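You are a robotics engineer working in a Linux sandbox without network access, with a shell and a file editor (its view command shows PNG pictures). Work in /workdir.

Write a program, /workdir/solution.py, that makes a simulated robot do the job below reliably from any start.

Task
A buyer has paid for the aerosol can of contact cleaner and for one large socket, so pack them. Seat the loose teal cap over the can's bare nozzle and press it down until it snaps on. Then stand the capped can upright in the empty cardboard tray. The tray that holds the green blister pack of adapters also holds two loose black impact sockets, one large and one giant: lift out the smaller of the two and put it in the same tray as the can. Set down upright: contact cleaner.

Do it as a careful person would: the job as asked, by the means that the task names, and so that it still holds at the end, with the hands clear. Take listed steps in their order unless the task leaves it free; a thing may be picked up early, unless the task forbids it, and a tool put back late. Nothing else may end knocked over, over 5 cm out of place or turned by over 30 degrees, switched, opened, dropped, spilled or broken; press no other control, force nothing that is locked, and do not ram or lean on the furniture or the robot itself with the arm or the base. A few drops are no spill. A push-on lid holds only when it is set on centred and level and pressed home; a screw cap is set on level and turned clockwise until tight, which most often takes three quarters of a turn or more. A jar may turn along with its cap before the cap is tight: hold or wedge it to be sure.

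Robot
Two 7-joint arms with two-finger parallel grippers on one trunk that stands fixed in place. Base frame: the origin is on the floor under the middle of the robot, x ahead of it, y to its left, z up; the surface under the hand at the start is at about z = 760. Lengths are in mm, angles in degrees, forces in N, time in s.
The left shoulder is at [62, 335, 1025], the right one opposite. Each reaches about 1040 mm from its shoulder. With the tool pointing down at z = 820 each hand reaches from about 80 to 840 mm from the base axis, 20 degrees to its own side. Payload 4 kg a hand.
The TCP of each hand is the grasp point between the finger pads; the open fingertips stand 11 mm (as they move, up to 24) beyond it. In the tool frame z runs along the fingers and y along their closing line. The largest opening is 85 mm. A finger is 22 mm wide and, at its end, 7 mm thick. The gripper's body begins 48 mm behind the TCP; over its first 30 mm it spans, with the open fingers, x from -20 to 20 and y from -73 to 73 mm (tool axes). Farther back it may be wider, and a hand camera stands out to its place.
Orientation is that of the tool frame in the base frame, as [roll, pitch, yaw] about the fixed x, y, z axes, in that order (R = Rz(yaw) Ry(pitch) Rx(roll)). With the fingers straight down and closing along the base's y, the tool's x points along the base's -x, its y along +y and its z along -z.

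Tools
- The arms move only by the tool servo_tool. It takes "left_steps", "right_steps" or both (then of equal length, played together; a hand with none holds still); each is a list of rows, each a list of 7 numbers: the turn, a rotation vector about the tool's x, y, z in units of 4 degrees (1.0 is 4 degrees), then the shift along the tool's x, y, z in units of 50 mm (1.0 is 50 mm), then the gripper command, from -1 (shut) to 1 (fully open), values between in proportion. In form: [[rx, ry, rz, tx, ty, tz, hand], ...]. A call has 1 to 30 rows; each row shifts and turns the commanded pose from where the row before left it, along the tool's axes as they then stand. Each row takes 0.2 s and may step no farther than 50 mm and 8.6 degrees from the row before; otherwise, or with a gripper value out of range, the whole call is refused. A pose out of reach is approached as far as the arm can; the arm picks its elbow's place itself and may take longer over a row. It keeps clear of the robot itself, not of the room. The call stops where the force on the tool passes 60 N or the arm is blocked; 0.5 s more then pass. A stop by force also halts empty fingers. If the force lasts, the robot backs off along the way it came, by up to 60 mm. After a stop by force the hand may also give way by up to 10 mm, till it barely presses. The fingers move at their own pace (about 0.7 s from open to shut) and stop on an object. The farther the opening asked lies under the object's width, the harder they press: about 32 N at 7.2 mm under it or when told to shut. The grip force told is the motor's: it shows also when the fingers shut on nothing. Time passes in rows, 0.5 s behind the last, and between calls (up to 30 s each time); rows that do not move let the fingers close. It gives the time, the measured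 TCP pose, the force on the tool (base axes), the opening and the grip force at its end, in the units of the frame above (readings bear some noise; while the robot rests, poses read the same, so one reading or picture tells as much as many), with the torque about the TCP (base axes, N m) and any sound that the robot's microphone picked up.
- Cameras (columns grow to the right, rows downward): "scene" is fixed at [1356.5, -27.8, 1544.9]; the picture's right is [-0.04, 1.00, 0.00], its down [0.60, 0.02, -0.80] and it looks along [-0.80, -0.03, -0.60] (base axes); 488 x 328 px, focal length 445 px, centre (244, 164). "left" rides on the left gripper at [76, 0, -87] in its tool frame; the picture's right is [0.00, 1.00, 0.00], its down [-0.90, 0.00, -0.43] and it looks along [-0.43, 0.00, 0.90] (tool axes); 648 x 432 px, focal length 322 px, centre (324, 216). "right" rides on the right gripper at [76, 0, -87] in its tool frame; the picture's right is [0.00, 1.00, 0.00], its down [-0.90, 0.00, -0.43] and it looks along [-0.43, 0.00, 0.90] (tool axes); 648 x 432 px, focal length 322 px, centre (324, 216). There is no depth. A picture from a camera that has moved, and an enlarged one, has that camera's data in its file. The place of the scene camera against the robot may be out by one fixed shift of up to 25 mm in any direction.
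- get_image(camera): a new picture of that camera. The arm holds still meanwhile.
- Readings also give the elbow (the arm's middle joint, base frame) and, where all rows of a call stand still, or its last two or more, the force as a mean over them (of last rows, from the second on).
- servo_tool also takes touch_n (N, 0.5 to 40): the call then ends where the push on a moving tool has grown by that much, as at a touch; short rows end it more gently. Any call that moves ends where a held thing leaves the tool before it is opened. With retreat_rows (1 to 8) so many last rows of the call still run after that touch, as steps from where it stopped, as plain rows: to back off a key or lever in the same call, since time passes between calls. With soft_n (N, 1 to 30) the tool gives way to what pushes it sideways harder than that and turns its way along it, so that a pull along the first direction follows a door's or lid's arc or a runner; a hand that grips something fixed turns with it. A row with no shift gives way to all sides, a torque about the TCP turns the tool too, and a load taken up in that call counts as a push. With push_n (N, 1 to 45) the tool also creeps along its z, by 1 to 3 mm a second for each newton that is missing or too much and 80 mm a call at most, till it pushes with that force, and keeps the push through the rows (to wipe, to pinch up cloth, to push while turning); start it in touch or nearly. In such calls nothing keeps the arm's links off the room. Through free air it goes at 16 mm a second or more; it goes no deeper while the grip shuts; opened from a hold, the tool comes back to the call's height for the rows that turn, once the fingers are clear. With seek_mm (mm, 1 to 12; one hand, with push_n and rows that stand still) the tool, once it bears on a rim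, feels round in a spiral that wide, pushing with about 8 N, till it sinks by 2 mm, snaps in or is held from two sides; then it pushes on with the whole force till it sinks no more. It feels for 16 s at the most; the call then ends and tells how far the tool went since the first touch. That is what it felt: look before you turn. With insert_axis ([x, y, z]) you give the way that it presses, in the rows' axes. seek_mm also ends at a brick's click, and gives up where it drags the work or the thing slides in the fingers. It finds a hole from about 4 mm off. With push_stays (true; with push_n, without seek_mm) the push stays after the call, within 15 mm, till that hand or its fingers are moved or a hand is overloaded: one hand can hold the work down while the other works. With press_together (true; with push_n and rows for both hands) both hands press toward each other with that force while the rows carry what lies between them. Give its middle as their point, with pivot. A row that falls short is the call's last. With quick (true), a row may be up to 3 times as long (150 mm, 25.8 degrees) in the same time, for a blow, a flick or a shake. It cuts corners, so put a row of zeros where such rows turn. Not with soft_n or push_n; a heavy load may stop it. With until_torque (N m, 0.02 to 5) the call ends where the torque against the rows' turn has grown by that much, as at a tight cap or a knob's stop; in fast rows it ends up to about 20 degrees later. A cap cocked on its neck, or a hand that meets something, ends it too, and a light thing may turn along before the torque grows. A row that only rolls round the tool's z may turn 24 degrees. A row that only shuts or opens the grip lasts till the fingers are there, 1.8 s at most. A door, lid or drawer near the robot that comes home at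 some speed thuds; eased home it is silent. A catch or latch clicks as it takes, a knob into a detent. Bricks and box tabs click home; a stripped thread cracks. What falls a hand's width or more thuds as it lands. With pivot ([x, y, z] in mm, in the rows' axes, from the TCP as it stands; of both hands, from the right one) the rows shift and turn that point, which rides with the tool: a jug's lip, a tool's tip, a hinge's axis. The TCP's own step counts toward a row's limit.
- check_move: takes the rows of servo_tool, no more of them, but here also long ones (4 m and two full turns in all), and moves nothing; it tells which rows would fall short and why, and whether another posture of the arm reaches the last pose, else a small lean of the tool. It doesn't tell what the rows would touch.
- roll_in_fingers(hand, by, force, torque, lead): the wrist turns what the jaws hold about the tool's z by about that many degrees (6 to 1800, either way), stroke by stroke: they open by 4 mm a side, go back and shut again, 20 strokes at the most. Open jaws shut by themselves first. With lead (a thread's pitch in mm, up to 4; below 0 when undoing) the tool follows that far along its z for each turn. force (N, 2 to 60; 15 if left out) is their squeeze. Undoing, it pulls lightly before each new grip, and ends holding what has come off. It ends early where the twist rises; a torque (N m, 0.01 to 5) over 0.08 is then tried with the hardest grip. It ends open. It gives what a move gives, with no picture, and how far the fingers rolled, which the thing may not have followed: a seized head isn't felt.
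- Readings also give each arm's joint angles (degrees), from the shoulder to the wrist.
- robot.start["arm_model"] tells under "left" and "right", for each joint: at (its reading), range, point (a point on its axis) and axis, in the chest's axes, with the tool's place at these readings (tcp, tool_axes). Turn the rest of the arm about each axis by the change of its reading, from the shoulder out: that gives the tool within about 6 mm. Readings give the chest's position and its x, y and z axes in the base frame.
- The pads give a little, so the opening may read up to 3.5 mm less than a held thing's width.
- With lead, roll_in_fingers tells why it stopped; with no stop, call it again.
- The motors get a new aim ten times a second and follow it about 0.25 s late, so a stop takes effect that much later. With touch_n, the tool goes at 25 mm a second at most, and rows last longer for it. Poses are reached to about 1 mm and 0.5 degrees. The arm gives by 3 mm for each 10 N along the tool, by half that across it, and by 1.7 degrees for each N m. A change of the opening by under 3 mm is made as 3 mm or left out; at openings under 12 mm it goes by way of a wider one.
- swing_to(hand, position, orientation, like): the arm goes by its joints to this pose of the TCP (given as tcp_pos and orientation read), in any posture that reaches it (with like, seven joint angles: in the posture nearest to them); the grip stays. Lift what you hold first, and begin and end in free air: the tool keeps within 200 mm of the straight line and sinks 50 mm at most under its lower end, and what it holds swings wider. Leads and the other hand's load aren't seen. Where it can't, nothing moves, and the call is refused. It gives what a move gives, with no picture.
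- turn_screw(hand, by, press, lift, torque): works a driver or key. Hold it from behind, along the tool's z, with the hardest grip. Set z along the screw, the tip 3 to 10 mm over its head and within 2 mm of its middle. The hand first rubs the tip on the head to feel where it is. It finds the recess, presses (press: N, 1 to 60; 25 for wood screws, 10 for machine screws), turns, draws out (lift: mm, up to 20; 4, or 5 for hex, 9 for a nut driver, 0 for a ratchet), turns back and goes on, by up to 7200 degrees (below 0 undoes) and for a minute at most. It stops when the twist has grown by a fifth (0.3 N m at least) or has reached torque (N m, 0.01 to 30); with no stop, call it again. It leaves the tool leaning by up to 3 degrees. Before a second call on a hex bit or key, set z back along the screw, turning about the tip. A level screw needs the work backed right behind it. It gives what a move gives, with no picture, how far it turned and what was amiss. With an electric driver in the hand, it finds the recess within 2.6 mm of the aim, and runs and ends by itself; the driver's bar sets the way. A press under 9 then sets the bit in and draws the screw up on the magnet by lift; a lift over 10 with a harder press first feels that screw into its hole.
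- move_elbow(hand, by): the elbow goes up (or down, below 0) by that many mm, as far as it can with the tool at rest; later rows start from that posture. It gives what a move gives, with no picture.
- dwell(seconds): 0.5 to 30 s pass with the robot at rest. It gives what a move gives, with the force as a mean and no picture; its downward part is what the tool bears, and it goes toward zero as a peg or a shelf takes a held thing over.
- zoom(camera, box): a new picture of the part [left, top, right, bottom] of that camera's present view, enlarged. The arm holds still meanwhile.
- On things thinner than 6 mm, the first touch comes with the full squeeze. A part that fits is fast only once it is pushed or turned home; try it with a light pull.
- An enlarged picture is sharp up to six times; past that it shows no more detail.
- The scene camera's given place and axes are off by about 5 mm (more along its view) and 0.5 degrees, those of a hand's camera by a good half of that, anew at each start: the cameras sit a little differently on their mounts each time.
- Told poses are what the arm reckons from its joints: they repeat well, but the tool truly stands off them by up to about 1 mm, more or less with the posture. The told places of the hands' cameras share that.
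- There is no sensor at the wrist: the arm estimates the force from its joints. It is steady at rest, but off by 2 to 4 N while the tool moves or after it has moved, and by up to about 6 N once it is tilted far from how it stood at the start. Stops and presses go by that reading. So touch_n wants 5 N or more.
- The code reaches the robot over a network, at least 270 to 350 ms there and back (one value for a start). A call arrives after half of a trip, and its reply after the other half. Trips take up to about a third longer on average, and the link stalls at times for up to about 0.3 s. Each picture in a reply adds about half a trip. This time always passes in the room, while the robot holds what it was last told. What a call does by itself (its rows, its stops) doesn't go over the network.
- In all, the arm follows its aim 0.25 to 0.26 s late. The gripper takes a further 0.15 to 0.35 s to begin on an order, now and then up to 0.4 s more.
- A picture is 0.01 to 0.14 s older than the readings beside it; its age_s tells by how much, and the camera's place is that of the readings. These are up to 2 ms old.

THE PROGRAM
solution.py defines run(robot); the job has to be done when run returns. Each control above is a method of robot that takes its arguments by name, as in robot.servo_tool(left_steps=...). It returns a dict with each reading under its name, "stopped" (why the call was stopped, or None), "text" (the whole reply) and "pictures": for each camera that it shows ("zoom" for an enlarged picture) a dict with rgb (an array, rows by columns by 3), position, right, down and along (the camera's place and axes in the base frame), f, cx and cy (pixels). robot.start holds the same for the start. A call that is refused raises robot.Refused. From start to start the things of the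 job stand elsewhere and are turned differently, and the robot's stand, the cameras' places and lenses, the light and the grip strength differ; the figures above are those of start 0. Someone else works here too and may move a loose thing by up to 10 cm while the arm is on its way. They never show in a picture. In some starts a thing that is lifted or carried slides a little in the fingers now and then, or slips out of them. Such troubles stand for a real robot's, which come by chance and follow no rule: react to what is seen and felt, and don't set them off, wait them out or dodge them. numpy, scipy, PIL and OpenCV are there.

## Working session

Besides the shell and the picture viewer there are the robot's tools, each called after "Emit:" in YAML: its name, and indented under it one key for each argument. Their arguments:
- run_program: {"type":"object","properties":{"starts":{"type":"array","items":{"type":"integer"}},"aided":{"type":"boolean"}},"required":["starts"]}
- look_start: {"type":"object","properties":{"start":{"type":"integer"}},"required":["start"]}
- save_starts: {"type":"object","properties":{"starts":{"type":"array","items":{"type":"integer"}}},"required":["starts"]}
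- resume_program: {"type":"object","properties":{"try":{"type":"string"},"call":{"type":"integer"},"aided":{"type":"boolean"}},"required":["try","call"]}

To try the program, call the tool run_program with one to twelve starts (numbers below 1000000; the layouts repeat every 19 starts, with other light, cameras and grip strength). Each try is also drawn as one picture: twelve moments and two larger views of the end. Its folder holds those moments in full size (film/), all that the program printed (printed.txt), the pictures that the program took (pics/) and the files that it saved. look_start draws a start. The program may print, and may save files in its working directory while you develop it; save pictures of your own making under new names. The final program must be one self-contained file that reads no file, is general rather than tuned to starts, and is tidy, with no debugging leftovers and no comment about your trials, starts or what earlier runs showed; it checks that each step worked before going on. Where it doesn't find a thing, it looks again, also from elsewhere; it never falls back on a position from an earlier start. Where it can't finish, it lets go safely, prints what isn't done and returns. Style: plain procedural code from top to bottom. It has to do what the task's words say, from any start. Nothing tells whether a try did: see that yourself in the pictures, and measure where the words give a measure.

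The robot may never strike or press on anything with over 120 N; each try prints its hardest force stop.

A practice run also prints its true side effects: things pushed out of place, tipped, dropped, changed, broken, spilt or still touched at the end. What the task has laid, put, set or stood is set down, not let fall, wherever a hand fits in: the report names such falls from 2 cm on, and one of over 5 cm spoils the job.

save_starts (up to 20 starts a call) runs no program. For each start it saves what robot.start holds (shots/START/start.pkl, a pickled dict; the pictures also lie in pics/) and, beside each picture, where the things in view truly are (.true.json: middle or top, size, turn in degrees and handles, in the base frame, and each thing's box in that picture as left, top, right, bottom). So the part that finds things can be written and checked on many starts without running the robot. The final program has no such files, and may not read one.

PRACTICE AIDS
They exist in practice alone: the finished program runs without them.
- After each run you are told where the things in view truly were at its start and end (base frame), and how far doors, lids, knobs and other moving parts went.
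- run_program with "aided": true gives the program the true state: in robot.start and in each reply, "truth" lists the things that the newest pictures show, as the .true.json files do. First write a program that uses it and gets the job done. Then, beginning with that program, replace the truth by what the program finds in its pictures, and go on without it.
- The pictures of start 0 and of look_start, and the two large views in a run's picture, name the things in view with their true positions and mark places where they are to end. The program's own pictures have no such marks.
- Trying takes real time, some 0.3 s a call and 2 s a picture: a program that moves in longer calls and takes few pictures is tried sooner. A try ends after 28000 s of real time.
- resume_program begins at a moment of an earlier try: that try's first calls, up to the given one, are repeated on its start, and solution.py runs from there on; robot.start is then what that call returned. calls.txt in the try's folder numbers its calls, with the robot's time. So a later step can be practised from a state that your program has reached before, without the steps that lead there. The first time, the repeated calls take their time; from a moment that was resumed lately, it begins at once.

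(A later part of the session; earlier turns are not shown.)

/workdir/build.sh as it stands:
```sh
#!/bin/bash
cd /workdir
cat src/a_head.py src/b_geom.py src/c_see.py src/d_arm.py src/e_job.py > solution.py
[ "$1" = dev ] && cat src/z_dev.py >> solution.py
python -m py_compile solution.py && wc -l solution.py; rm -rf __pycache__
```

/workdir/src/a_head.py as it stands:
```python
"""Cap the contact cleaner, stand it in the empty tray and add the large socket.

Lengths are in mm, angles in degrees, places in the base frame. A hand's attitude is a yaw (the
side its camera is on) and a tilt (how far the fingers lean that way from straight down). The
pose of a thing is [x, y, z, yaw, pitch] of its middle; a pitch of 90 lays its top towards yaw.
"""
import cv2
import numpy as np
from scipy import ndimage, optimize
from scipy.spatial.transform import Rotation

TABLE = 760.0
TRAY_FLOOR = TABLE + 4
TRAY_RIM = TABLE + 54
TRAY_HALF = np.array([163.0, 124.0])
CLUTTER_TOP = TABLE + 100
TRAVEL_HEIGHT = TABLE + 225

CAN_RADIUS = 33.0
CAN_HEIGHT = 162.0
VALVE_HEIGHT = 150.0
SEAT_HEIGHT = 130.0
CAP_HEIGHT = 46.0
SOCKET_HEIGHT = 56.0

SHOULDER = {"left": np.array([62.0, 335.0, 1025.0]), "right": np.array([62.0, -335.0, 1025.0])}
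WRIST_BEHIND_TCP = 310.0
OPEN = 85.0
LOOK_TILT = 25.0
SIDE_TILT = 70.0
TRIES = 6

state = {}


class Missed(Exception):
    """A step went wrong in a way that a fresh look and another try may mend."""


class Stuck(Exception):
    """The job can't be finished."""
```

```bash
cd /workdir && cat src/c_see.py
```

```text
# ---------------------------------------------------------------- pictures

def project(pic, points):
    d = np.asarray(points, float) - pic["position"]
    depth = np.maximum(d @ pic["along"], 1.0)
    return np.stack([pic["cx"] - 0.5 + pic["f"] * (d @ pic["right"]) / depth,
                     pic["cy"] - 0.5 + pic["f"] * (d @ pic["down"]) / depth], -1)


def on_plane(pic, pixel, z):
    ray = (pic["along"] + (pixel[0] + 0.5 - pic["cx"]) / pic["f"] * pic["right"]
           + (pixel[1] + 0.5 - pic["cy"]) / pic["f"] * pic["down"])
    return pic["position"] + ray * (z - pic["position"][2]) / min(ray[2], -0.05)


def pixels_per_mm(pic, point):
    return pic["f"] / max((point[:3] - pic["position"]) @ pic["along"], 30.0)


def sample(image, pixels):
    return ndimage.map_coordinates(image, [pixels[..., 1], pixels[..., 0]], order=1, cval=np.nan)


def seen(pic, layer, points, unseen=0.0):
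    """A layer's values at these points of the room."""
    return np.nan_to_num(sample(pic[layer], project(pic, points)), nan=unseen)


def silhouette(pic, points):
    mask = np.zeros(pic["rgb"].shape[:2], np.uint8)
    hull = cv2.convexHull(np.clip(project(pic, points), -5000, 5000).round().astype(np.int32))
    return cv2.fillConvexPoly(mask, hull, 1) > 0


def colour_cast(light, warm, green):
    """The camera's tint, from the grey bench that fills much of the picture."""
    grey = (light > np.median(light)) & (np.abs(warm) < 2.6)
    level = np.percentile(warm[grey], 25)
    for _ in range(6):
        bench = grey & (np.abs(warm - level) < 0.35)
        level = np.median(warm[bench])
    return level, np.median(green[bench])


def ramp(values, low, high):
    return np.clip((values - low) / (high - low), 0, 1)


def add_layers(pic, hand, position, axes, gap):
    """Adds a layer for each material; what the hand's own fingers hide is NaN."""
    root = np.sqrt(cv2.GaussianBlur(pic["rgb"].astype(np.float32), (0, 0), 0.8))
    light, warm, green = root.mean(2), root[..., 0] - root[..., 2], root[..., 1] - root[..., 0]
    if hand not in state["cast"]:
        state["cast"][hand] = colour_cast(light, warm, green)
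    warm, green = warm - state["cast"][hand][0], green - state["cast"][hand][1]
    light = light / np.percentile(light, 90)
    teal = ramp(green, 0.9, 2.1)
    for edge in cv2.findContours((teal > 0.5).astype(np.uint8), cv2.RETR_EXTERNAL, cv2.CHAIN_APPROX_SIMPLE)[0]:
        inside = cv2.drawContours(np.zeros(teal.shape, np.uint8), [edge], 0, 1, cv2.FILLED)
        teal = np.maximum(teal, cv2.erode(inside, np.ones((3, 3), np.uint8)))
    card = ramp(warm, 0.4, 1.1) * ramp(warm, 5, 4) * ramp(green, -0.1, -0.45) * ramp(green, -3.2, -2.4)
    layers = {"light": light, "dark": -2 * np.log(light + 0.05), "teal": teal, "card": card,
              "brown": ramp(warm, 0.2, 0.6),
              "bench": ramp(light, 0.6, 0.8) * ramp(np.abs(warm), 1.1, 0.7) * (1 - teal)}
    hidden = np.zeros(light.shape, bool)
    for side in (-1, 1):
        finger = [(x, side * y, z) for x in (-13, 13)
                  for y, z in ((gap / 2 + 2, 19), (gap / 2 + 12, 19), (78, -35), (gap / 2, -45))]
        hidden |= silhouette(pic, np.array(finger) @ axes.T + position)
    pic.update({name: np.where(hidden, np.nan, layer) for name, layer in layers.items()})
    return pic


def fit_outline(pic, layer, shape, pose, free, reaches):
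    """Moves a convex shape until its outline lies where the layer falls off.

    free lists the entries of the pose that may change, reaches how far each round searches.
    Returns the pose and the share of the whole outline that the picture confirms.
    """
    pose = np.array(pose, float)
    for reach in reaches:
        scale = pixels_per_mm(pic, pose)
        pixels = project(pic, placed(shape, pose))
        hull = cv2.convexHull(pixels.astype(np.float32), returnPoints=False)[:, 0]
        hull = np.append(hull, hull[0])
        run = np.append(0, np.cumsum(np.linalg.norm(np.diff(pixels[hull], axis=0), axis=1)))
        stations = np.linspace(0, run[-1], 120, endpoint=False)
        body = np.stack([np.interp(stations, run, shape[hull, k]) for k in range(3)], -1)
        pixels = project(pic, placed(body, pose))
        along = np.roll(pixels, -1, 0) - np.roll(pixels, 1, 0)
        outward = np.c_[along[:, 1], -along[:, 0]] / np.linalg.norm(along, axis=1)[:, None]
        span = reach * scale + 2
        offsets = np.arange(-span - 1.5, span + 1.5, 0.5)
        profile = sample(pic[layer], pixels[:, None] + offsets[:, None] * outward[:, None])
        fall = np.nan_to_num(profile[:, :-6] - profile[:, 6:])
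        offsets = offsets[3:-3]
        best = np.argmax(fall * (1 - 0.3 * np.abs(offsets) / span), axis=1)
        found = fall.max(1) > 0.12
        if found.sum() < 15:
            return pose, 0.0
        edges = (pixels + offsets[best, None] * outward)[found]

        def misfit(values):
            pose[free] = values
            return ((project(pic, placed(body[found], pose)) - edges) * outward[found]).sum(1)

        solved = optimize.least_squares(misfit, pose[free], loss="cauchy", f_scale=span / 4)
        errors = misfit(solved.x)
    return pose, np.sum(np.abs(errors) < span / 2) / len(stations)


def filled(pic, layer, shape, pose):
    """How much of the shape's silhouette shows that layer."""
    values = pic[layer][silhouette(pic, placed(shape, pose))]
    return np.nan_to_num(values).sum() / max(np.isfinite(values).sum(), 1)


def blobs(pic, layer, least):
    """The middles and areas of the layer's patches, the largest first."""
    mask = (np.nan_to_num(pic[layer]) > 0.4).astype(np.uint8)
    _, _, stats, middles = cv2.connectedComponentsWithStats(mask)
    areas = stats[1:, cv2.CC_STAT_AREA]
    return [(middles[1 + k], areas[k]) for k in np.argsort(-areas) if areas[k] >= least]


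def room_on(pic, layer, points, own=None):
    """How far these points lie inside (above zero) or outside the layer, as seen from above.

    own is the outline of a thing that stands there and doesn't count as in the way.
    """
    clear = np.nan_to_num(pic[layer]) > 0.5
    if own is not None:
        clear |= silhouette(pic, own)
    clear = cv2.medianBlur(clear.astype(np.uint8), 5)
    depth = cv2.distanceTransform(clear, cv2.DIST_L2, 5) - cv2.distanceTransform(1 - clear, cv2.DIST_L2, 5)
    scale = pixels_per_mm(pic, points.reshape(-1, 3).mean(0))
    return np.nan_to_num(sample(depth, project(pic, points))) / scale


# ---------------------------------------------------------------- finding the things

def find_cap(pic, floor):
    """The level cap whose rim is at that height, or None."""
    z = floor + CAP_HEIGHT / 2
    best, best_support = None, 0.55
    for middle, area in blobs(pic, "teal", 200)[:6]:
        guess = np.r_[on_plane(pic, middle, z), 0, 0]
        if not 0.6 < area / max(silhouette(pic, placed(CAP_SHAPE, guess)).sum(), 1) < 2.2:
            continue
        pose, _ = fit_outline(pic, "teal", CAP_SHAPE, guess, [0, 1], (30, 15))
        pose, support = fit_outline(pic, "teal", CAP_SHAPE, pose, [0, 1, 2], (6, 3))
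        right_size = abs(pose[2] - z) < 0.1 * (pic["position"][2] - z)
        if right_size and support > best_support and filled(pic, "teal", CAP_SHAPE, pose) > 0.8:
            best, best_support = np.r_[on_plane(pic, project(pic, pose[:3]), z), 0, 0], support
    return best


def find_held_cap(pic, shape, expected):
    """The cap between the fingers, at its expected pose or slid down from there, or None."""
    teal, visible = np.nan_to_num(pic["teal"]) > 0.5, np.isfinite(pic["teal"])

    def overlap(pose):
        mask = silhouette(pic, placed(shape, pose)) & visible
        return (mask & teal).sum() / max((mask | teal).sum(), 1)

    guess = max((expected - [0, 0, slide, 0, 0] for slide in range(0, 90, 5)), key=overlap)
    pose, support = fit_outline(pic, "teal", shape, guess, [0, 1, 2, 4], (10, 6, 3, 2))
    return pose if support > 0.3 and overlap(pose) > 0.6 else None


def find_bare_can(pic):
    """The foot of the standing can, from the teal band under its steel shoulder, or None."""
    front, around = np.linspace(-60, 60, 9), [0, 90, 180, 270]
    best, best_score = None, 0.5
    for middle, _ in blobs(pic, "teal", 15)[:12]:
        spots = disc_around(on_plane(pic, middle, TABLE + 118), 51, 3, TABLE)
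        toward = np.arctan2(pic["position"][1] - spots[:, 1], pic["position"][0] - spots[:, 0])

        def arc(layer, radius, height, angles):
            a = toward[:, None] + np.radians(angles)
            ring = np.stack([radius * np.cos(a), radius * np.sin(a), np.full(a.shape, height)], -1)
            return seen(pic, layer, spots[:, None] + ring, 0.5).mean(1)

        score = (arc("teal", 33, 122, front) - arc("teal", 31, 135, front) - arc("teal", 33, 80, front)
                 - arc("teal", 44, 120, [-90, 90]) - arc("teal", 12, VALVE_HEIGHT, around)
                 + 0.5 * arc("light", 4, CAN_HEIGHT, around) - 0.5 * arc("light", 33, 6, front))
        if score.max() > best_score:
            best, best_score = spots[score.argmax()], score.max()
    return best


def find_valve(pic, near):
    """The foot of the can, from the bright ring round its nozzle seen from above, or None."""
    for reach, step in ((50, 1.0), (1.5, 0.25)):
        spots = disc_around(near, reach, step, TABLE + VALVE_HEIGHT)
        groove, ring, dome = (seen(pic, "light", spots[:, None] + circles((r, 0), count=24))
                              for r in (12.4, 14.8, 18.5))
        score = np.median(np.minimum(ring - groove, ring - dome), axis=1) + (ring - groove).mean(1) / 4
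        near = spots[score.argmax()]
    return at_height(near, TABLE) if score.max() > 0.12 else None


def find_tray(pic, near, reach, least_bare):
    """The cardboard tray within reach of a place that shows this share of bare card, or None."""
    floor = lattice(np.linspace(-150, 150, 11), np.linspace(-112, 112, 11), [0])
    border = np.vstack([lattice([-195, 195], np.linspace(-100, 100, 5), [0]),
                        lattice(np.linspace(-140, 140, 7), [-150, 150], [0])])
    spots = disc_around(near, reach, 12, (TABLE + TRAY_RIM) / 2)
    best, best_score = None, -np.inf
    for yaw in range(-90, 90, 10):
        score = (seen(pic, "card", spots[:, None] + floor @ turn(yaw).T, 0.3).mean(1)
                 - 0.3 * seen(pic, "card", spots[:, None] + border @ turn(yaw).T, 0.5).mean(1))
        if score.max() > best_score:
            best, best_score = np.r_[spots[score.argmax()], yaw, 0], score.max()
    pose, support = fit_outline(pic, "card", TRAY_SHAPE, best, [0, 1, 3], (25, 15, 8, 6))
    return pose if support > 0.4 and filled(pic, "card", TRAY_SHAPE, pose) > least_bare else None


def find_pack(pic):
    """The middle of the green blister pack, or None."""
    for middle, area in blobs(pic, "teal", 500)[:1]:
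        place = on_plane(pic, middle, TABLE + 80)
        if area / pixels_per_mm(pic, place) ** 2 > 7000:
            return place
    return None


def find_socket(pic, near, reach, ground):
    """The large socket standing on that ground, "card" or "bench", near a place, or None.

    It is told by its square hole. The giant one has no ground so close to its hole, and the
    sockets of the next tray stand on dark, oily card.
    """
    floor = TABLE if ground == "bench" else TRAY_FLOOR
    spots = disc_around(near, reach, 2, floor + SOCKET_HEIGHT)
    spots = spots[seen(pic, "light", spots, 1) < 0.95]
    close, wide = (spots[:, None] + circles((radius, 0), count=24) for radius in (33, 42))
    light_ground = seen(pic, ground, wide) * ramp(seen(pic, "light", wide), 0.55, 0.75)
    spots = spots[(seen(pic, ground, close).mean(1) > 0.25) & (light_ground.mean(1) > 0.2)]
    best, best_score = None, 0.6
    for yaw in range(0, 90, 15) if len(spots) else ():
        sides = [turn(yaw + side).T for side in (0, 90, 180, 270)]
        inside, outside = (spots[:, None] + np.vstack([lattice([x], [-7, 0, 7], [0]) @ side for side in sides])
                           for x in (10.3, 16.5))
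        score = np.sort(seen(pic, "dark", inside) - seen(pic, "dark", outside, 9), axis=1)[:, :5].mean(1)
        if score.max() > best_score:
            best, best_score = np.r_[at_height(spots[score.argmax()], floor + SOCKET_HEIGHT / 2), yaw, 0], score.max()
    if best is None:
        return None
    pose, _ = fit_outline(pic, "dark", DRIVE_HOLE_SHAPE, best, [0, 1, 3], (3,))
    pose, support = fit_outline(pic, "dark", DRIVE_HOLE_SHAPE, pose, [0, 1, 3], (2,))
    return pose if support > 0.8 else None
```

```bash
cd /workdir && cat src/d_arm.py src/z_dev.py
```

```text
# ---------------------------------------------------------------- moving the arms

def call(control, **arguments):
    reply = state["reading"] = control(**arguments)
    state["snapped"] |= "snap" in str(reply.get("heard"))
    return reply


def tcp(hand):
    return np.array(state["reading"][hand + "_tcp_pos"], float)


def axes_of(hand):
    return Rotation.from_euler("xyz", state["reading"][hand + "_orientation"], degrees=True).as_matrix()


def gap_of(hand):
    return state["reading"][hand + "_finger_gap"]


def attitude(hand):
    """The hand's yaw, within half a turn of the way the arm points, and its tilt."""
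    axes, ahead = axes_of(hand), heading(hand, tcp(hand))
    yaw = ahead + wrap(np.degrees(np.arctan2(axes[0, 1], -axes[1, 1])) - ahead)
    return yaw, np.degrees(np.arctan2(axes[:, 2] @ unit(yaw), -axes[2, 2]))


def take(hand):
    """A new picture from the hand's camera, with its layers."""
    pic = dict(state["robot"].get_image(camera=hand)["pictures"][hand])
    for key in ("position", "right", "down", "along"):
        pic[key] = np.asarray(pic[key], float)
    pic["position"] = pic["position"] + state["mount"][hand] @ [pic["right"], pic["down"]]
    return add_layers(pic, hand, tcp(hand), axes_of(hand), gap_of(hand))


def play(hand, rows, **options):
    """Runs the rows; tells whether they ended at a touch."""
    rows = [[float(v) for v in row] + [state["grip"][hand] / (OPEN / 2) - 1] for row in rows]
    for first in range(0, len(rows), 30):
        stopped = call(state["robot"].servo_tool, **{hand + "_steps": rows[first:first + 30]}, **options)["stopped"]
        if stopped and "left the tool" in stopped:
            state["home"][hand] = None
            raise Missed("the held thing slipped out")
        if stopped and not options:
            raise Missed("the %s arm was stopped" % hand)
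        if stopped:
            return True
    return False


def rows_to(hand, target, yaw, tilt, step):
    """Rows along a straight line on which yaw and tilt change evenly."""
    (yaw0, tilt0), axes, way = attitude(hand), axes_of(hand), target - tcp(hand)
    count = int(np.ceil(max(np.linalg.norm(way) / step, np.hypot(yaw - yaw0, tilt - tilt0) / 7.5, 1)))
    rows = []
    for share in np.arange(1, count + 1) / count:
        ahead = tool_axes(yaw0 + share * (yaw - yaw0), tilt0 + share * (tilt - tilt0))
        twist = np.degrees(Rotation.from_matrix(axes.T @ ahead).as_rotvec())
        rows.append([*(twist / 4), *(axes.T @ way / count / 50)])
        axes = ahead
    return rows


def move(hand, target, yaw=None, tilt=None, step=40):
    """Goes straight to a pose; without yaw and tilt the hand keeps its attitude."""
    if yaw is None:
        yaw, tilt = attitude(hand)
    for _ in range(3):
        play(hand, rows_to(hand, target, yaw, tilt, step))
        if np.linalg.norm(tcp(hand) - target) < 2:
            return
    if np.linalg.norm(tcp(hand) - target) > 8:
        raise Missed("the %s hand can't reach its aim" % hand)


def rise(hand):
    if tcp(hand)[2] < TRAVEL_HEIGHT - 5:
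        move(hand, at_height(tcp(hand), TRAVEL_HEIGHT))


def travel(hand, target, yaw, tilt):
    """Goes up clear of everything on the bench and then over to a high pose."""
    rise(hand)
    move(hand, target, yaw, tilt)


def feel_down(hand, lowest, force, step=3):
    """Lowers the hand until it touches with that force; tells whether it did."""
    return play(hand, rows_to(hand, at_height(tcp(hand), lowest), *attitude(hand), step), touch_n=force)


def grip(hand, opening):
    if state["grip"][hand] != opening:
        state["grip"][hand] = opening
        play(hand, [[0] * 6])


def close_on(hand, opening, least, most):
    """Grips a thing whose width lies in that range and notes where it came from."""
    grip(hand, opening)
    if not least < gap_of(hand) < most:
        raise Missed("the fingers didn't get hold")
    state["home"][hand] = (tcp(hand), *attitude(hand))


def set_down(hand, z, slack):
    """Lowers a held thing until it stands, with the TCP at z or up to slack higher, and lets go."""
    move(hand, at_height(tcp(hand), min(tcp(hand)[2], z + slack + 6)), step=20)
    for _ in range(4):
        before = tcp(hand)[2]
        if not feel_down(hand, z - 14, 6):
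            raise Missed("nothing bears the held thing there")
        if tcp(hand)[2] < z + 4 or before - tcp(hand)[2] < 3:
            break
    grip(hand, OPEN)
    state["home"][hand] = None


def withdraw(hand):
    """Takes the open hand away along its fingers and then up."""
    if tcp(hand)[2] < TRAVEL_HEIGHT - 5:
        move(hand, tcp(hand) - 70 * axes_of(hand)[:, 2], step=25)
        rise(hand)


def let_go(hand):
    """Puts back whatever the hand still holds and takes the hand clear."""
    if state["home"][hand] is not None:
        place, yaw, tilt = state["home"][hand]
        if apart(tcp(hand), place) > 10:
            travel(hand, at_height(place, TRAVEL_HEIGHT + 20), yaw, tilt)
        set_down(hand, place[2], 70)
    grip(hand, OPEN if gap_of(hand) < 70 else state["grip"][hand])
    withdraw(hand)


def swing(hand, position, yaw, tilt, like):
    orientation = Rotation.from_matrix(tool_axes(yaw, tilt)).as_euler("xyz", degrees=True)
    reply = call(state["robot"].swing_to, hand=hand, position=[float(v) for v in position],
                 orientation=[float(v) for v in orientation], like=like)
    if reply["stopped"]:
        raise Stuck("the %s arm was stopped" % hand)


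# ---------------------------------------------------------------- looking and picking

WATCH_POSE = (np.array([600.0, 110.0, 1120.0]), -85.0, 55.0)
LOOKOUTS = {"right": [(500, -280), (700, -300), (560, -130), (520, -480)],
            "left": [(560, 300), (680, 300), (500, 450), (560, 150)]}


def look_from(hand, lookout):
    place = at_height(lookout, TABLE + 340)
    travel(hand, place, heading(hand, place), LOOK_TILT)
    return take(hand)


def search(hand, name, find):
    """Looks for a thing from one lookout after another; for the right hand the left one helps."""
    for lookout in LOOKOUTS[hand]:
        found = find(look_from(hand, lookout))
        if found is None and hand == "right":
            found = find(take("left"))
        if found is not None:
            return found
    raise Stuck("%s isn't to be seen" % name)


def overhead(hand, find, place, aside=0.0):
    """The thing's pose and picture from straight above it, with the hand turned that far aside."""
    for _ in range(4):
        yaw = heading(hand, place) + aside
        travel(hand, at_height(place, max(TRAVEL_HEIGHT, place[2] + 130)) - 32 * unit(yaw), yaw, LOOK_TILT)
        pic = take(hand)
        found = find(pic, place)
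        if found is None:
            break
        if apart(found, place) < 20:
            return found, pic
        place = found
    raise Missed("the thing isn't where it was seen")


def sight(hand, find, place):
    """Like overhead; the first time, two turned looks also tell how the camera sits on its mount."""
    if hand in state["mount known"]:
        return overhead(hand, find, place)
    first, one = overhead(hand, find, place, 50)
    second, other = overhead(hand, find, first, -50)
    lever = np.c_[one["right"] - other["right"], one["down"] - other["down"]]
    shift = np.linalg.solve(lever[:2], (second - first)[:2])
    place = first[:3] + shift @ [one["right"], one["down"]]
    state["mount"][hand] = shift
    found, pic = overhead(hand, find, at_height(place, first[2]))
    if np.linalg.norm(shift) > 15 or apart(found, place) > 2.5:
        raise Missed("the thing moved while it was being measured")
    state["mount known"].add(hand)
    return found, pic


def roomiest_yaw(hand, pic, ground, thing, position, tilt, opening, can=None):
    """The yaw at which the open fingers find the most room beside a thing."""
    fingers = lattice([-11, 11], np.array([-1, 1]) * (opening / 2 + 11), [0])
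    knuckles = lattice([-14, 14], np.array([-1, 1]) * (opening / 2 + 34), [-40])
    body = np.vstack([fingers, fingers - [0, 0, 30], knuckles, knuckles * [1, 0.8, 1]])
    yaws = heading(hand, position) + np.arange(-115, 116, 5)
    own = placed(circles((40, -20), (40, 25)), thing)
    room = room_on(pic, ground, np.array([body @ tool_axes(yaw, tilt).T + position for yaw in yaws]), own).min(1)
    score = np.minimum(room, 15) - 0.02 * np.abs(yaws - heading(hand, position))
    for k, yaw in enumerate(yaws):
        if can is not None:
            score[k] = min(score[k], room_beside_can(can, position, yaw, tilt) - 10)
        if wrist_reach(hand, at_height(position, TRAVEL_HEIGHT), yaw, tilt) > 728:
            score[k] -= 100
    return yaws[score.argmax()]


def reach_down(hand, find, thing, position, yaw, tilt, opening):
    """Lowers the open fingers round a thing, after a last look that it is still there."""
    grip(hand, opening)
    travel(hand, at_height(position, TRAVEL_HEIGHT), yaw, tilt)
    move(hand, position + [0, 0, 70])
    found = find(take(hand), thing)
    if found is None or apart(found, thing) > 6:
        raise Missed("the thing isn't where it was seen")
    if feel_down(hand, position[2], 9, step=5) and tcp(hand)[2] > position[2] + 6:
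        raise Missed("the fingers came down on something")




# ================= development hooks (not part of the final program)
import pickle, builtins, functools, sys, time
LOG = open('log.txt', 'w')
def log(*a): builtins.print(*a, file=LOG, flush=True)
def print(*a): builtins.print(*a); log('PRINT', *a)
_T = {}; _n = [0]
_K = {'lid': 'lid', 'contact cleaner can': 'can', 'large impact socket': 'sock', 'sold tray': 'tray'}
def _r(v):
    if isinstance(v, dict): return 'pic%s' % v.get('n')
    if isinstance(v, (tuple, list)): return [_r(x) for x in v]
    if isinstance(v, np.ndarray): return np.round(v, 1).tolist() if v.size < 10 else 'arr'
    if isinstance(v, float): return round(float(v), 1)
    return getattr(v, '__name__', v)
def _truth(reply):
    for t in reply.get('truth') or []:
        n = _K.get(t['name'])
        if n:
            c = np.array(t.get('centre', t.get('top')))
            if n not in _T or np.abs(c - _T[n]['c']).max() > 1.5 or t.get('tilt') != _T[n].get('tilt'):
                log('        truth', n, c, 'tilt', t.get('tilt'), 'yaw', t['yaw'])
            _T[n] = dict(t, c=c)
_call = call
def call(control, **k):
    r = _call(control, **k)
    h = k.get('hand') or ('left' if 'left_steps' in k else 'right')
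    log('    t%.1f' % r['clock'], h[0], r[h + '_tcp_pos'], _r(attitude(h)), 'F', r[h + '_wrist_force'], 'gap', r[h + '_finger_gap'], r[h + '_grasp_force'],
        'J', np.round(r[h + '_joint angles']).astype(int).tolist(), 'el', int(r[h + '_elbow'][2]), (r['stopped'] or '')[30:90], r.get('heard', ''))
    _truth(r)
    return r
_add = add_layers
def add_layers(pic, hand, position, axes, gap):
    _n[0] += 1; pic['n'] = _n[0]
    raw = {k: pic[k] for k in ('rgb', 'position', 'right', 'down', 'along', 'f', 'cx', 'cy')}
    out = _add(pic, hand, position, axes, gap)
    pickle.dump(dict(pic=raw, cam=hand, cast=state['cast'][hand], T=dict(_T), r={k: v for k, v in state['reading'].items() if k not in ('pictures', 'truth')}), open('p%03d_%s.pkl' % (_n[0], hand), 'wb'))
    return out
def _trace(name):
    f = globals()[name]
    @functools.wraps(f)
    def g(*a, **k):
        t0 = time.process_time(); out = f(*a, **k); log('  ', name, _r(a), '->', _r(out), '%.1fs' % (time.process_time() - t0)); return out
    globals()[name] = g
for _name in ['find_cap', 'find_held_cap', 'find_bare_can', 'find_valve', 'find_tray', 'find_pack', 'find_socket', 'roomiest_yaw', 'handover_spot', 'place_for_socket', 'side_yaw', 'find_lying', 'find_fallen_socket']:
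    if _name in globals(): _trace(_name)
_run = run
def run(robot):
    _truth(robot.start)
    _run(robot)
    log('mount', state['mount'], 'clock', state['reading']['clock'])
```

```bash
cd /workdir && cat src/e_job.py
```

```text
# ---------------------------------------------------------------- capping the can

def cap_on_bench(pic, near=None):
    return find_cap(pic, TABLE)


def cap_on_can(pic, near=None):
    return find_cap(pic, TABLE + SEAT_HEIGHT)


def cap_anywhere(pic):
    on_can = cap_on_can(pic)
    return cap_on_bench(pic) if on_can is None else on_can


def cap_in_hand(pic, shape, offset):
    """The cap's pose in the right hand, given its offset from the TCP when it was gripped."""
    yaw = attitude("right")[0]
    pose = find_held_cap(pic, shape, np.r_[tcp("right") + turn(yaw) @ offset, yaw, 0])
    if pose is None:
        state["home"]["right"] = None
        raise Missed("the held thing is no longer in the fingers")
    return pose


def pick_up_cap(cap, can):
    """Grips the cap from above; returns its offset from the TCP."""
    cap, pic = sight("right", cap_on_bench, cap)
    state["nearest x"] = min(state["nearest x"], cap[0], can[0])
    can_now = find_bare_can(take("left"))
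    position = at_height(cap, TABLE + 30)
    yaw = roomiest_yaw("right", pic, "bench", cap, position, 0, OPEN, can if can_now is None else can_now)
    reach_down("right", cap_on_bench, cap, position, yaw, 0, OPEN)
    close_on("right", 58, 59, 69)
    return np.array([0, 0, cap[2] - tcp("right")[2]])


def line_up_cap(offset, can):
    """Brings the held cap level over the nozzle; returns how far its middle is above the TCP."""
    for _ in range(TRIES):
        yaw = heading("right", can)
        travel("right", at_height(can, TRAVEL_HEIGHT + 10) - 62 * unit(yaw), yaw, 0)
        pic = take("right")
        cap = cap_in_hand(pic, SQUEEZED_CAP_SHAPE, offset)
        valve = find_valve(pic, can)
        if valve is None or apart(valve, can) > 20:
            can = find_bare_can(take("left")) if valve is None else valve
            if can is None:
                break
            continue
        pitch = cap[4] if abs(cap[4]) > 7 else 0.0
        lever = turn(yaw, -pitch) @ turn(yaw).T @ (cap[:3] - tcp("right"))
        move("right", at_height(valve, TABLE + CAN_HEIGHT + 12 + CAP_HEIGHT / 2) - lever, yaw, pitch, step=20)
        can = find_bare_can(take("left"))
        if can is None or apart(can, valve) < 20:
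            return lever[2]
    raise Missed("the can isn't where it was seen")


def press_cap_home(above_tcp):
    """Seats the held cap with a light touch, then grips harder and presses."""
    seated = TABLE + SEAT_HEIGHT + CAP_HEIGHT / 2 - above_tcp
    if not feel_down("right", seated - 16, 7) or tcp("right")[2] > seated + 12:
        raise Missed("the cap doesn't sit down on the can")
    state["home"]["right"] = None
    grip("right", 55)
    feel_down("right", tcp("right")[2] - 25, 26, step=2)
    grip("right", OPEN)
    withdraw("right")


def press_with_fingertips(cap):
    """Presses on the middle of a cap that sits loose on the can."""
    cap, _ = sight("right", cap_on_can, cap)
    top = cap[2] + CAP_HEIGHT / 2
    grip("right", 14)
    move("right", at_height(cap, top + 45), heading("right", cap), 0)
    feel_down("right", top + 5, 30, step=2)
    move("right", at_height(cap, top + 60))
    grip("right", OPEN)


def cap_the_can():
    cap = search("right", "the cap", cap_anywhere)
    if cap[2] > TABLE + SEAT_HEIGHT:
        press_with_fingertips(cap)
    else:
        can = search("right", "the can", find_bare_can)
        press_cap_home(line_up_cap(pick_up_cap(cap, can), can))
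    if not state["snapped"]:
        raise Missed("the cap hasn't snapped on")


# ---------------------------------------------------------------- standing the can in the tray

def tray_now():
    """The tray as the watching left hand sees it, or as last seen while the right arm hides it."""
    tray = find_tray(take("left"), state["tray"], 132, 0.55)
    if tray is not None:
        state["tray"] = tray
    return state["tray"]


def far_end(tray):
    """The direction along the tray that leads away from the right shoulder."""
    along = unit(tray[3])
    return along if along @ (tray[:3] - SHOULDER["right"]) > 0 else -along


def side_yaw(place):
    """A yaw for holding the can from the side that leaves the wrist room to draw back."""
    ahead = heading("right", place)
    for yaw in ahead + np.arange(0, 95, 5):
        drawn_back = at_height(place, TABLE + 90) - 80 * tool_axes(yaw, SIDE_TILT)[:, 2]
        if wrist_reach("right", drawn_back, yaw, SIDE_TILT) > 310:
            break
    return yaw


def pick_up_can(can):
    """Grips the capped can round its body; returns the cap's offset from the TCP."""
    yaw = side_yaw(can)
    position = at_height(can, TABLE + 90) - 3 * unit(yaw)
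    ready = position - 80 * tool_axes(yaw, SIDE_TILT)[:, 2]
    travel("right", at_height(ready, TRAVEL_HEIGHT + 25), yaw, SIDE_TILT)
    move("right", ready)
    found = cap_on_can(take("right"))
    if found is None or apart(found, can) > 8:
        raise Missed("the can isn't where it was seen")
    move("right", position, step=20)
    close_on("right", 50, 61, 70)
    return turn(yaw).T @ (can[:3] - tcp("right"))


def carry_can(offset):
    """Takes the can just over the rim to the tray's far half, watching how it hangs.

    Returns its foot's depth below the TCP.
    """
    cap_over_foot = SEAT_HEIGHT + CAP_HEIGHT / 2
    cap = cap_in_hand(take("right"), CAP_AND_BAND_SHAPE, offset)
    bias = cap[:3] - tcp("right") - turn(attitude("right")[0]) @ offset
    tray = tray_now()
    for _ in range(40):
        hand, (yaw, tilt) = tcp("right"), attitude("right")
        lever = cap[:3] - bias - hand
        depth, slide = cap_over_foot - lever[2], offset[2] - lever[2]
        aim = tray[:3] + 55 * far_end(tray) - lever
        way, outside = apart(aim, hand), outside_tray(tray, hand)
        if slide > 25 and outside > CAN_RADIUS + 10:
            set_down("right", TABLE + depth, 8)
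            raise Missed("the can slid in the fingers")
        if way < 12 or (slide > 25 and outside < -CAN_RADIUS - 40):
            return depth
        height = TRAY_RIM + 15 + depth
        if hand[2] < height - 6:
            move("right", at_height(hand, height), step=20)
        else:
            share = min(1, max(45, outside - CAN_RADIUS - 15) / way) if outside > -CAN_RADIUS - 10 else 1
            upright = SIDE_TILT if abs(cap[4]) < 7 and abs(tilt - SIDE_TILT) < 3 else tilt + cap[4]
            move("right", at_height(hand + share * (aim - hand), height),
                 yaw + share * (side_yaw(aim) - yaw), np.clip(upright, 40, 85), step=30)
            tray = tray_now()
        cap = cap_in_hand(take("right"), CAP_AND_BAND_SHAPE, offset)
    raise Missed("the can doesn't get to the tray")


def pack_the_can():
    if state["tray"] is None:
        middle = np.array([750.0, -300.0])
        state["tray"] = search("right", "the empty tray", lambda pic: find_tray(pic, middle, 300, 0.93))
    can, _ = sight("right", cap_on_can, search("right", "the capped can", cap_on_can))
    if outside_tray(tray_now(), can) > -CAN_RADIUS:
        depth = carry_can(pick_up_can(can))
        set_down("right", TRAY_FLOOR + depth, 10)
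        move("right", tcp("right") - 80 * axes_of("right")[:, 2], step=20)
        can = find_cap(take("right"), TRAY_FLOOR + SEAT_HEIGHT)
        if can is None or outside_tray(tray_now(), can) > -CAN_RADIUS:
            raise Missed("the can doesn't stand in the tray")
    state["can"] = can


# ---------------------------------------------------------------- fetching the socket

def socket_by_pack(pic, near=None):
    pack = find_pack(pic)
    return None if pack is None else find_socket(pic, pack, 240, "card")


def socket_on_card(pic, near):
    return find_socket(pic, near, 110, "card")


def socket_on_bench(pic, near):
    return find_socket(pic, near, 150, "bench")


def handover_spot():
    """Bare bench that both hands reach, no nearer its edge than things were seen to stand."""
    pic = look_from("right", LOOKOUTS["right"][0])
    spots = lattice(state["nearest x"] + np.arange(-15, 400, 5), np.arange(-400, 100, 5), [TABLE])
    stretch = apart(spots, SHOULDER["left"])
    spots, stretch = spots[stretch < 720], stretch[stretch < 720]
    room = room_on(pic, "bench", spots)
    best = np.argmax(np.minimum(room, 90) - 0.03 * stretch)
    if room[best] < 45:
        raise Stuck("there is no bare bench to pass the socket over")
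    return spots[best], pic


def check_socket_held(hand):
    if gap_of(hand) < 50:
        state["home"][hand] = None
        raise Missed("the socket slipped out")


def socket_to_bench():
    """The left hand lifts the socket out and stands it where the right one can take it."""
    tilt, opening, hold = 10, 74, 44
    if state["spot"] is None:
        state["spot"] = handover_spot()
        travel("right", np.array([450.0, -500.0, 1050.0]), -20, 10)
    spot, bench = state["spot"]
    socket, pic = sight("left", socket_on_card, search("left", "the large socket", socket_by_pack))
    position = at_height(socket, TRAY_FLOOR + hold)
    yaw = roomiest_yaw("left", pic, "brown", socket, position, tilt, opening)
    reach_down("left", socket_on_card, socket, position, yaw, tilt, opening)
    close_on("left", 40, 53, 64)
    hold = tcp("left")[2] - TRAY_FLOOR
    height = CLUTTER_TOP + hold + 35
    move("left", at_height(position, height), step=25)
    check_socket_held("left")
    move("left", at_height(spot, height), heading("left", spot), tilt)
    check_socket_held("left")
    set_down("left", TABLE + hold, 25)
    rise("left")
    if socket_on_bench(take("left"), spot) is None:
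        raise Missed("the socket doesn't stand on the bench")


def place_for_socket(tray, can, hold, tilt):
    """The TCP's place in the tray, near the robot, that keeps the gripper well clear of the can."""
    spots = placed(lattice(np.arange(-80, 81, 20), np.arange(-40, 41, 20), [0]), tray)
    spots[:, 2] = TRAY_FLOOR + hold

    def merit(spot):
        room = room_beside_can(can, spot, heading("right", spot), tilt)
        return min(room, apart(spot, can) - 63, 45) - 0.02 * apart(spot, SHOULDER["right"]) - 0.02 * apart(spot, tray)

    return max(spots, key=merit)


def socket_to_tray():
    tilt, hold = 25, 37
    travel("left", *WATCH_POSE)
    spot = state["spot"][0]
    socket, pic = sight("right", socket_on_bench, search("right", "the socket", lambda pic: socket_on_bench(pic, spot)))
    position = at_height(socket, TABLE + hold)
    yaw = roomiest_yaw("right", pic, "bench", socket, position, tilt, OPEN, state["can"])
    reach_down("right", socket_on_bench, socket, position, yaw, tilt, OPEN)
    close_on("right", 40, 53, 64)
    hold = tcp("right")[2] - TABLE
    height = TRAY_RIM + hold + 35
    move("right", at_height(position, height), step=25)
    check_socket_held("right")
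    aim = place_for_socket(tray_now(), state["can"], hold, tilt)
    move("right", at_height(aim, height), heading("right", aim), tilt, step=30)
    check_socket_held("right")
    set_down("right", aim[2], 25)
    withdraw("right")


def check_the_tray():
    """A last look from above that the capped can and the socket both stand in the tray."""
    tray = state["tray"]
    pic = look_from("right", tray[:3] - 50 * unit(heading("right", tray)))
    can, socket = find_cap(pic, TRAY_FLOOR + SEAT_HEIGHT), find_socket(pic, tray, 200, "card")
    for name, thing in (("capped can", can), ("socket", socket)):
        if thing is None or outside_tray(tray, thing) > -20:
            raise Stuck("the %s isn't seen standing in the tray" % name)


# ---------------------------------------------------------------- the job

def persist(step, hand):
    """Runs a step, and after a miss again from a fresh look."""
    for _ in range(TRIES):
        try:
            return step()
        except Missed as miss:
            print("Trying again:", miss)
            let_go(hand)
    raise Stuck("it went wrong %d times" % TRIES)


def run(robot):
    state.update({"robot": robot, "reading": robot.start, "cast": {}, "mount known": set(),
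                  "mount": {"left": np.zeros(2), "right": np.zeros(2)}, "grip": {"left": OPEN, "right": OPEN},
                  "home": {"left": None, "right": None}, "snapped": False, "nearest x": np.inf,
                  "tray": None, "can": None, "spot": None})
    steps = [("snap the cap on", cap_the_can, "right"),
             ("stand the can in the tray", pack_the_can, "right"),
             ("lift the socket out", socket_to_bench, "left"),
             ("put the socket in the tray", socket_to_tray, "right"),
             ("check the tray", check_the_tray, "right")]
    try:
        swing("right", [500, -280, 1100], 0, LOOK_TILT, [-5, 10, 0, 80, 0, 65, 0])
        swing("left", *WATCH_POSE, [0, 20, 0, 70, -60, 80, 30])
        take("left")
        while steps:
            persist(*steps[0][1:])
            steps.pop(0)
        print("Done: the capped can and the large socket stand in the tray.")
    except (Stuck, Missed, robot.Refused) as trouble:
        for hand in SHOULDER:
            try:
                let_go(hand)
            except (Missed, robot.Refused):
                print("The %s hand couldn't be cleared." % hand)
        print("Stopped: %s. Not done: %s." % (trouble, "; ".join(step[0] for step in steps)))
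```

```bash
cd /workdir && ./build.sh dev && ls runs | tail -20
```

```text
975 solution.py
002_start0
003_start0
004_start0
005_start0
005_start1
006_start10
006_start11
006_start2
006_start3
006_start4
006_start5
006_start6
006_start7
006_start8
006_start9
007_start9
008_start13
```

Emit:
run_program:
  starts: [1,4]
  aided: true

```text
start 1: the program ran to its end; ended at 201 s after 118 calls; force stops 0; side effects: socket large tipped; picture: runs/009_start1/film.png
truly, at the start (base frame, mm): contact cleaner can middle [457.0, -213.0, 841.0], turned -17.0 degrees; sold tray top [750.0, -310.0, 764.0], turned -90.0 degrees; large impact socket middle [587.0, 275.0, 792.0], turned -52.0 degrees; impact socket middle [520.0, 55.0, 796.0], turned -4.0 degrees; impact socket middle [613.0, 24.0, 794.0], turned -57.0 degrees; sliding head middle [567.0, 183.0, 838.0], slid to 0.0 (shut -171.0, open 197.0); sliding t-bar middle [554.0, 184.0, 838.0], turned 175.0 degrees; impact socket middle [547.0, 116.0, 795.0], turned -17.0 degrees; drive adapter middle [637.0, 151.0, 827.0], turned -6.0 degrees; impact socket middle [430.0, 36.0, 794.0], turned -34.0 degrees; impact socket middle [637.0, 86.0, 794.0], turned -26.0 degrees; socket middle [487.0, 130.0, 796.0], turned -86.0 degrees; heavy socket tray middle [551.0, 69.0, 790.0], turned -90.0 degrees; impact socket middle [598.0, 136.0, 790.0], turned -59.0 degrees; impact socket middle [699.0, 13.0, 794.0], turned -71.0 degrees; socket middle [418.0, 111.0, 794.0], turned -21.0 degrees
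truly, at the end (base frame, mm): contact cleaner can middle [803.0, -307.0, 844.0], turned -80.0 degrees; large impact socket middle [462.0, -85.0, 790.0], turned 145.0 degrees; sliding head middle [567.0, 183.0, 838.0], slid to 0.0 (shut -171.0, open 197.0); sliding t-bar middle [554.0, 184.0, 838.0], turned 175.0 degrees; drive adapter middle [637.0, 151.0, 827.0], turned -6.0 degrees; impact socket middle [547.0, 116.0, 795.0], turned -17.0 degrees; socket middle [487.0, 130.0, 796.0], turned -86.0 degrees; impact socket middle [598.0, 136.0, 790.0], turned -59.0 degrees; drive adapter middle [676.0, 163.0, 810.0], turned -77.0 degrees; impact socket middle [520.0, 55.0, 796.0], turned -4.0 degrees; impact socket middle [637.0, 86.0, 794.0], turned -26.0 degrees; extension bar middle [594.0, 172.0, 774.0], turned 178.0 degrees; impact socket middle [613.0, 24.0, 794.0], turned -57.0 degrees; impact socket middle [679.0, 124.0, 789.0], turned -77.0 degrees; heavy socket tray middle [551.0, 69.0, 790.0], turned -90.0 degrees; socket middle [418.0, 111.0, 794.0], turned -21.0 degrees
truly, parts that move: sliding head slides from -171 (shut) to 197 (open) mm: 0 at the start, 0 to 0 on the way, 0 at the end; pliers handle turns from 0 (shut) to 32 (open) degrees: 13 at the start, 13 to 13 on the way, 13 at the end
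Trying again: the held thing slipped out
Trying again: the held thing slipped out
Stopped: the large socket isn't to be seen. Not done: lift the socket out; put the socket in the tray; check the tray.

start 4: the program ran to its end; ended at 202 s after 179 calls; force stops 0; side effects: none; picture: runs/009_start4/film.png
truly, at the start (base frame, mm): contact cleaner can middle [524.0, -252.0, 841.0], turned -136.0 degrees; sold tray top [850.0, -360.0, 764.0], turned -90.0 degrees; large impact socket middle [687.0, 225.0, 792.0], turned -52.0 degrees; impact socket middle [530.0, -14.0, 794.0], turned -34.0 degrees; socket middle [518.0, 61.0, 794.0], turned -21.0 degrees; impact socket middle [620.0, 5.0, 796.0], turned -4.0 degrees; socket middle [587.0, 80.0, 796.0], turned -86.0 degrees; sliding t-bar middle [654.0, 134.0, 838.0], turned 175.0 degrees; sliding head middle [667.0, 133.0, 838.0], slid to 0.0 (shut -171.0, open 197.0); impact socket middle [647.0, 66.0, 795.0], turned -17.0 degrees; heavy socket tray middle [651.0, 19.0, 790.0], turned -90.0 degrees; drive adapter middle [737.0, 101.0, 827.0], turned -6.0 degrees; impact socket middle [713.0, -26.0, 794.0], turned -57.0 degrees; impact socket middle [698.0, 86.0, 790.0], turned -59.0 degrees; impact socket middle [737.0, 36.0, 794.0], turned -26.0 degrees; extension bar middle [694.0, 122.0, 774.0], turned 178.0 degrees
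truly, at the end (base frame, mm): contact cleaner can middle [525.0, -248.0, 841.0], turned -136.0 degrees; sold tray top [850.0, -360.0, 764.0], turned -90.0 degrees; large impact socket middle [687.0, 225.0, 792.0], turned -52.0 degrees; lid middle [525.0, -248.0, 913.0], turned -52.0 degrees; sliding t-bar middle [654.0, 134.0, 838.0], turned 175.0 degrees; sliding head middle [667.0, 133.0, 838.0], slid to 0.0 (shut -171.0, open 197.0); drive adapter middle [737.0, 101.0, 827.0], turned -6.0 degrees; socket middle [587.0, 80.0, 796.0], turned -86.0 degrees; impact socket middle [647.0, 66.0, 795.0], turned -17.0 degrees; socket middle [518.0, 61.0, 794.0], turned -21.0 degrees; impact socket middle [620.0, 5.0, 796.0], turned -4.0 degrees; impact socket middle [698.0, 86.0, 790.0], turned -59.0 degrees; impact socket middle [530.0, -14.0, 794.0], turned -34.0 degrees; giant impact socket middle [611.0, 264.0, 806.0], turned -122.0 degrees; impact socket middle [737.0, 36.0, 794.0], turned -26.0 degrees; heavy socket tray middle [651.0, 19.0, 790.0], turned -90.0 degrees
truly, parts that move: sliding head slides from -171 (shut) to 197 (open) mm: 0 at the start, 0 to 0 on the way, 0 at the end
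Trying again: the can doesn't get to the tray
Stopped: the right hand can't reach its aim. Not done: stand the can in the tray; lift the socket out; put the socket in the tray; check the tray.
```

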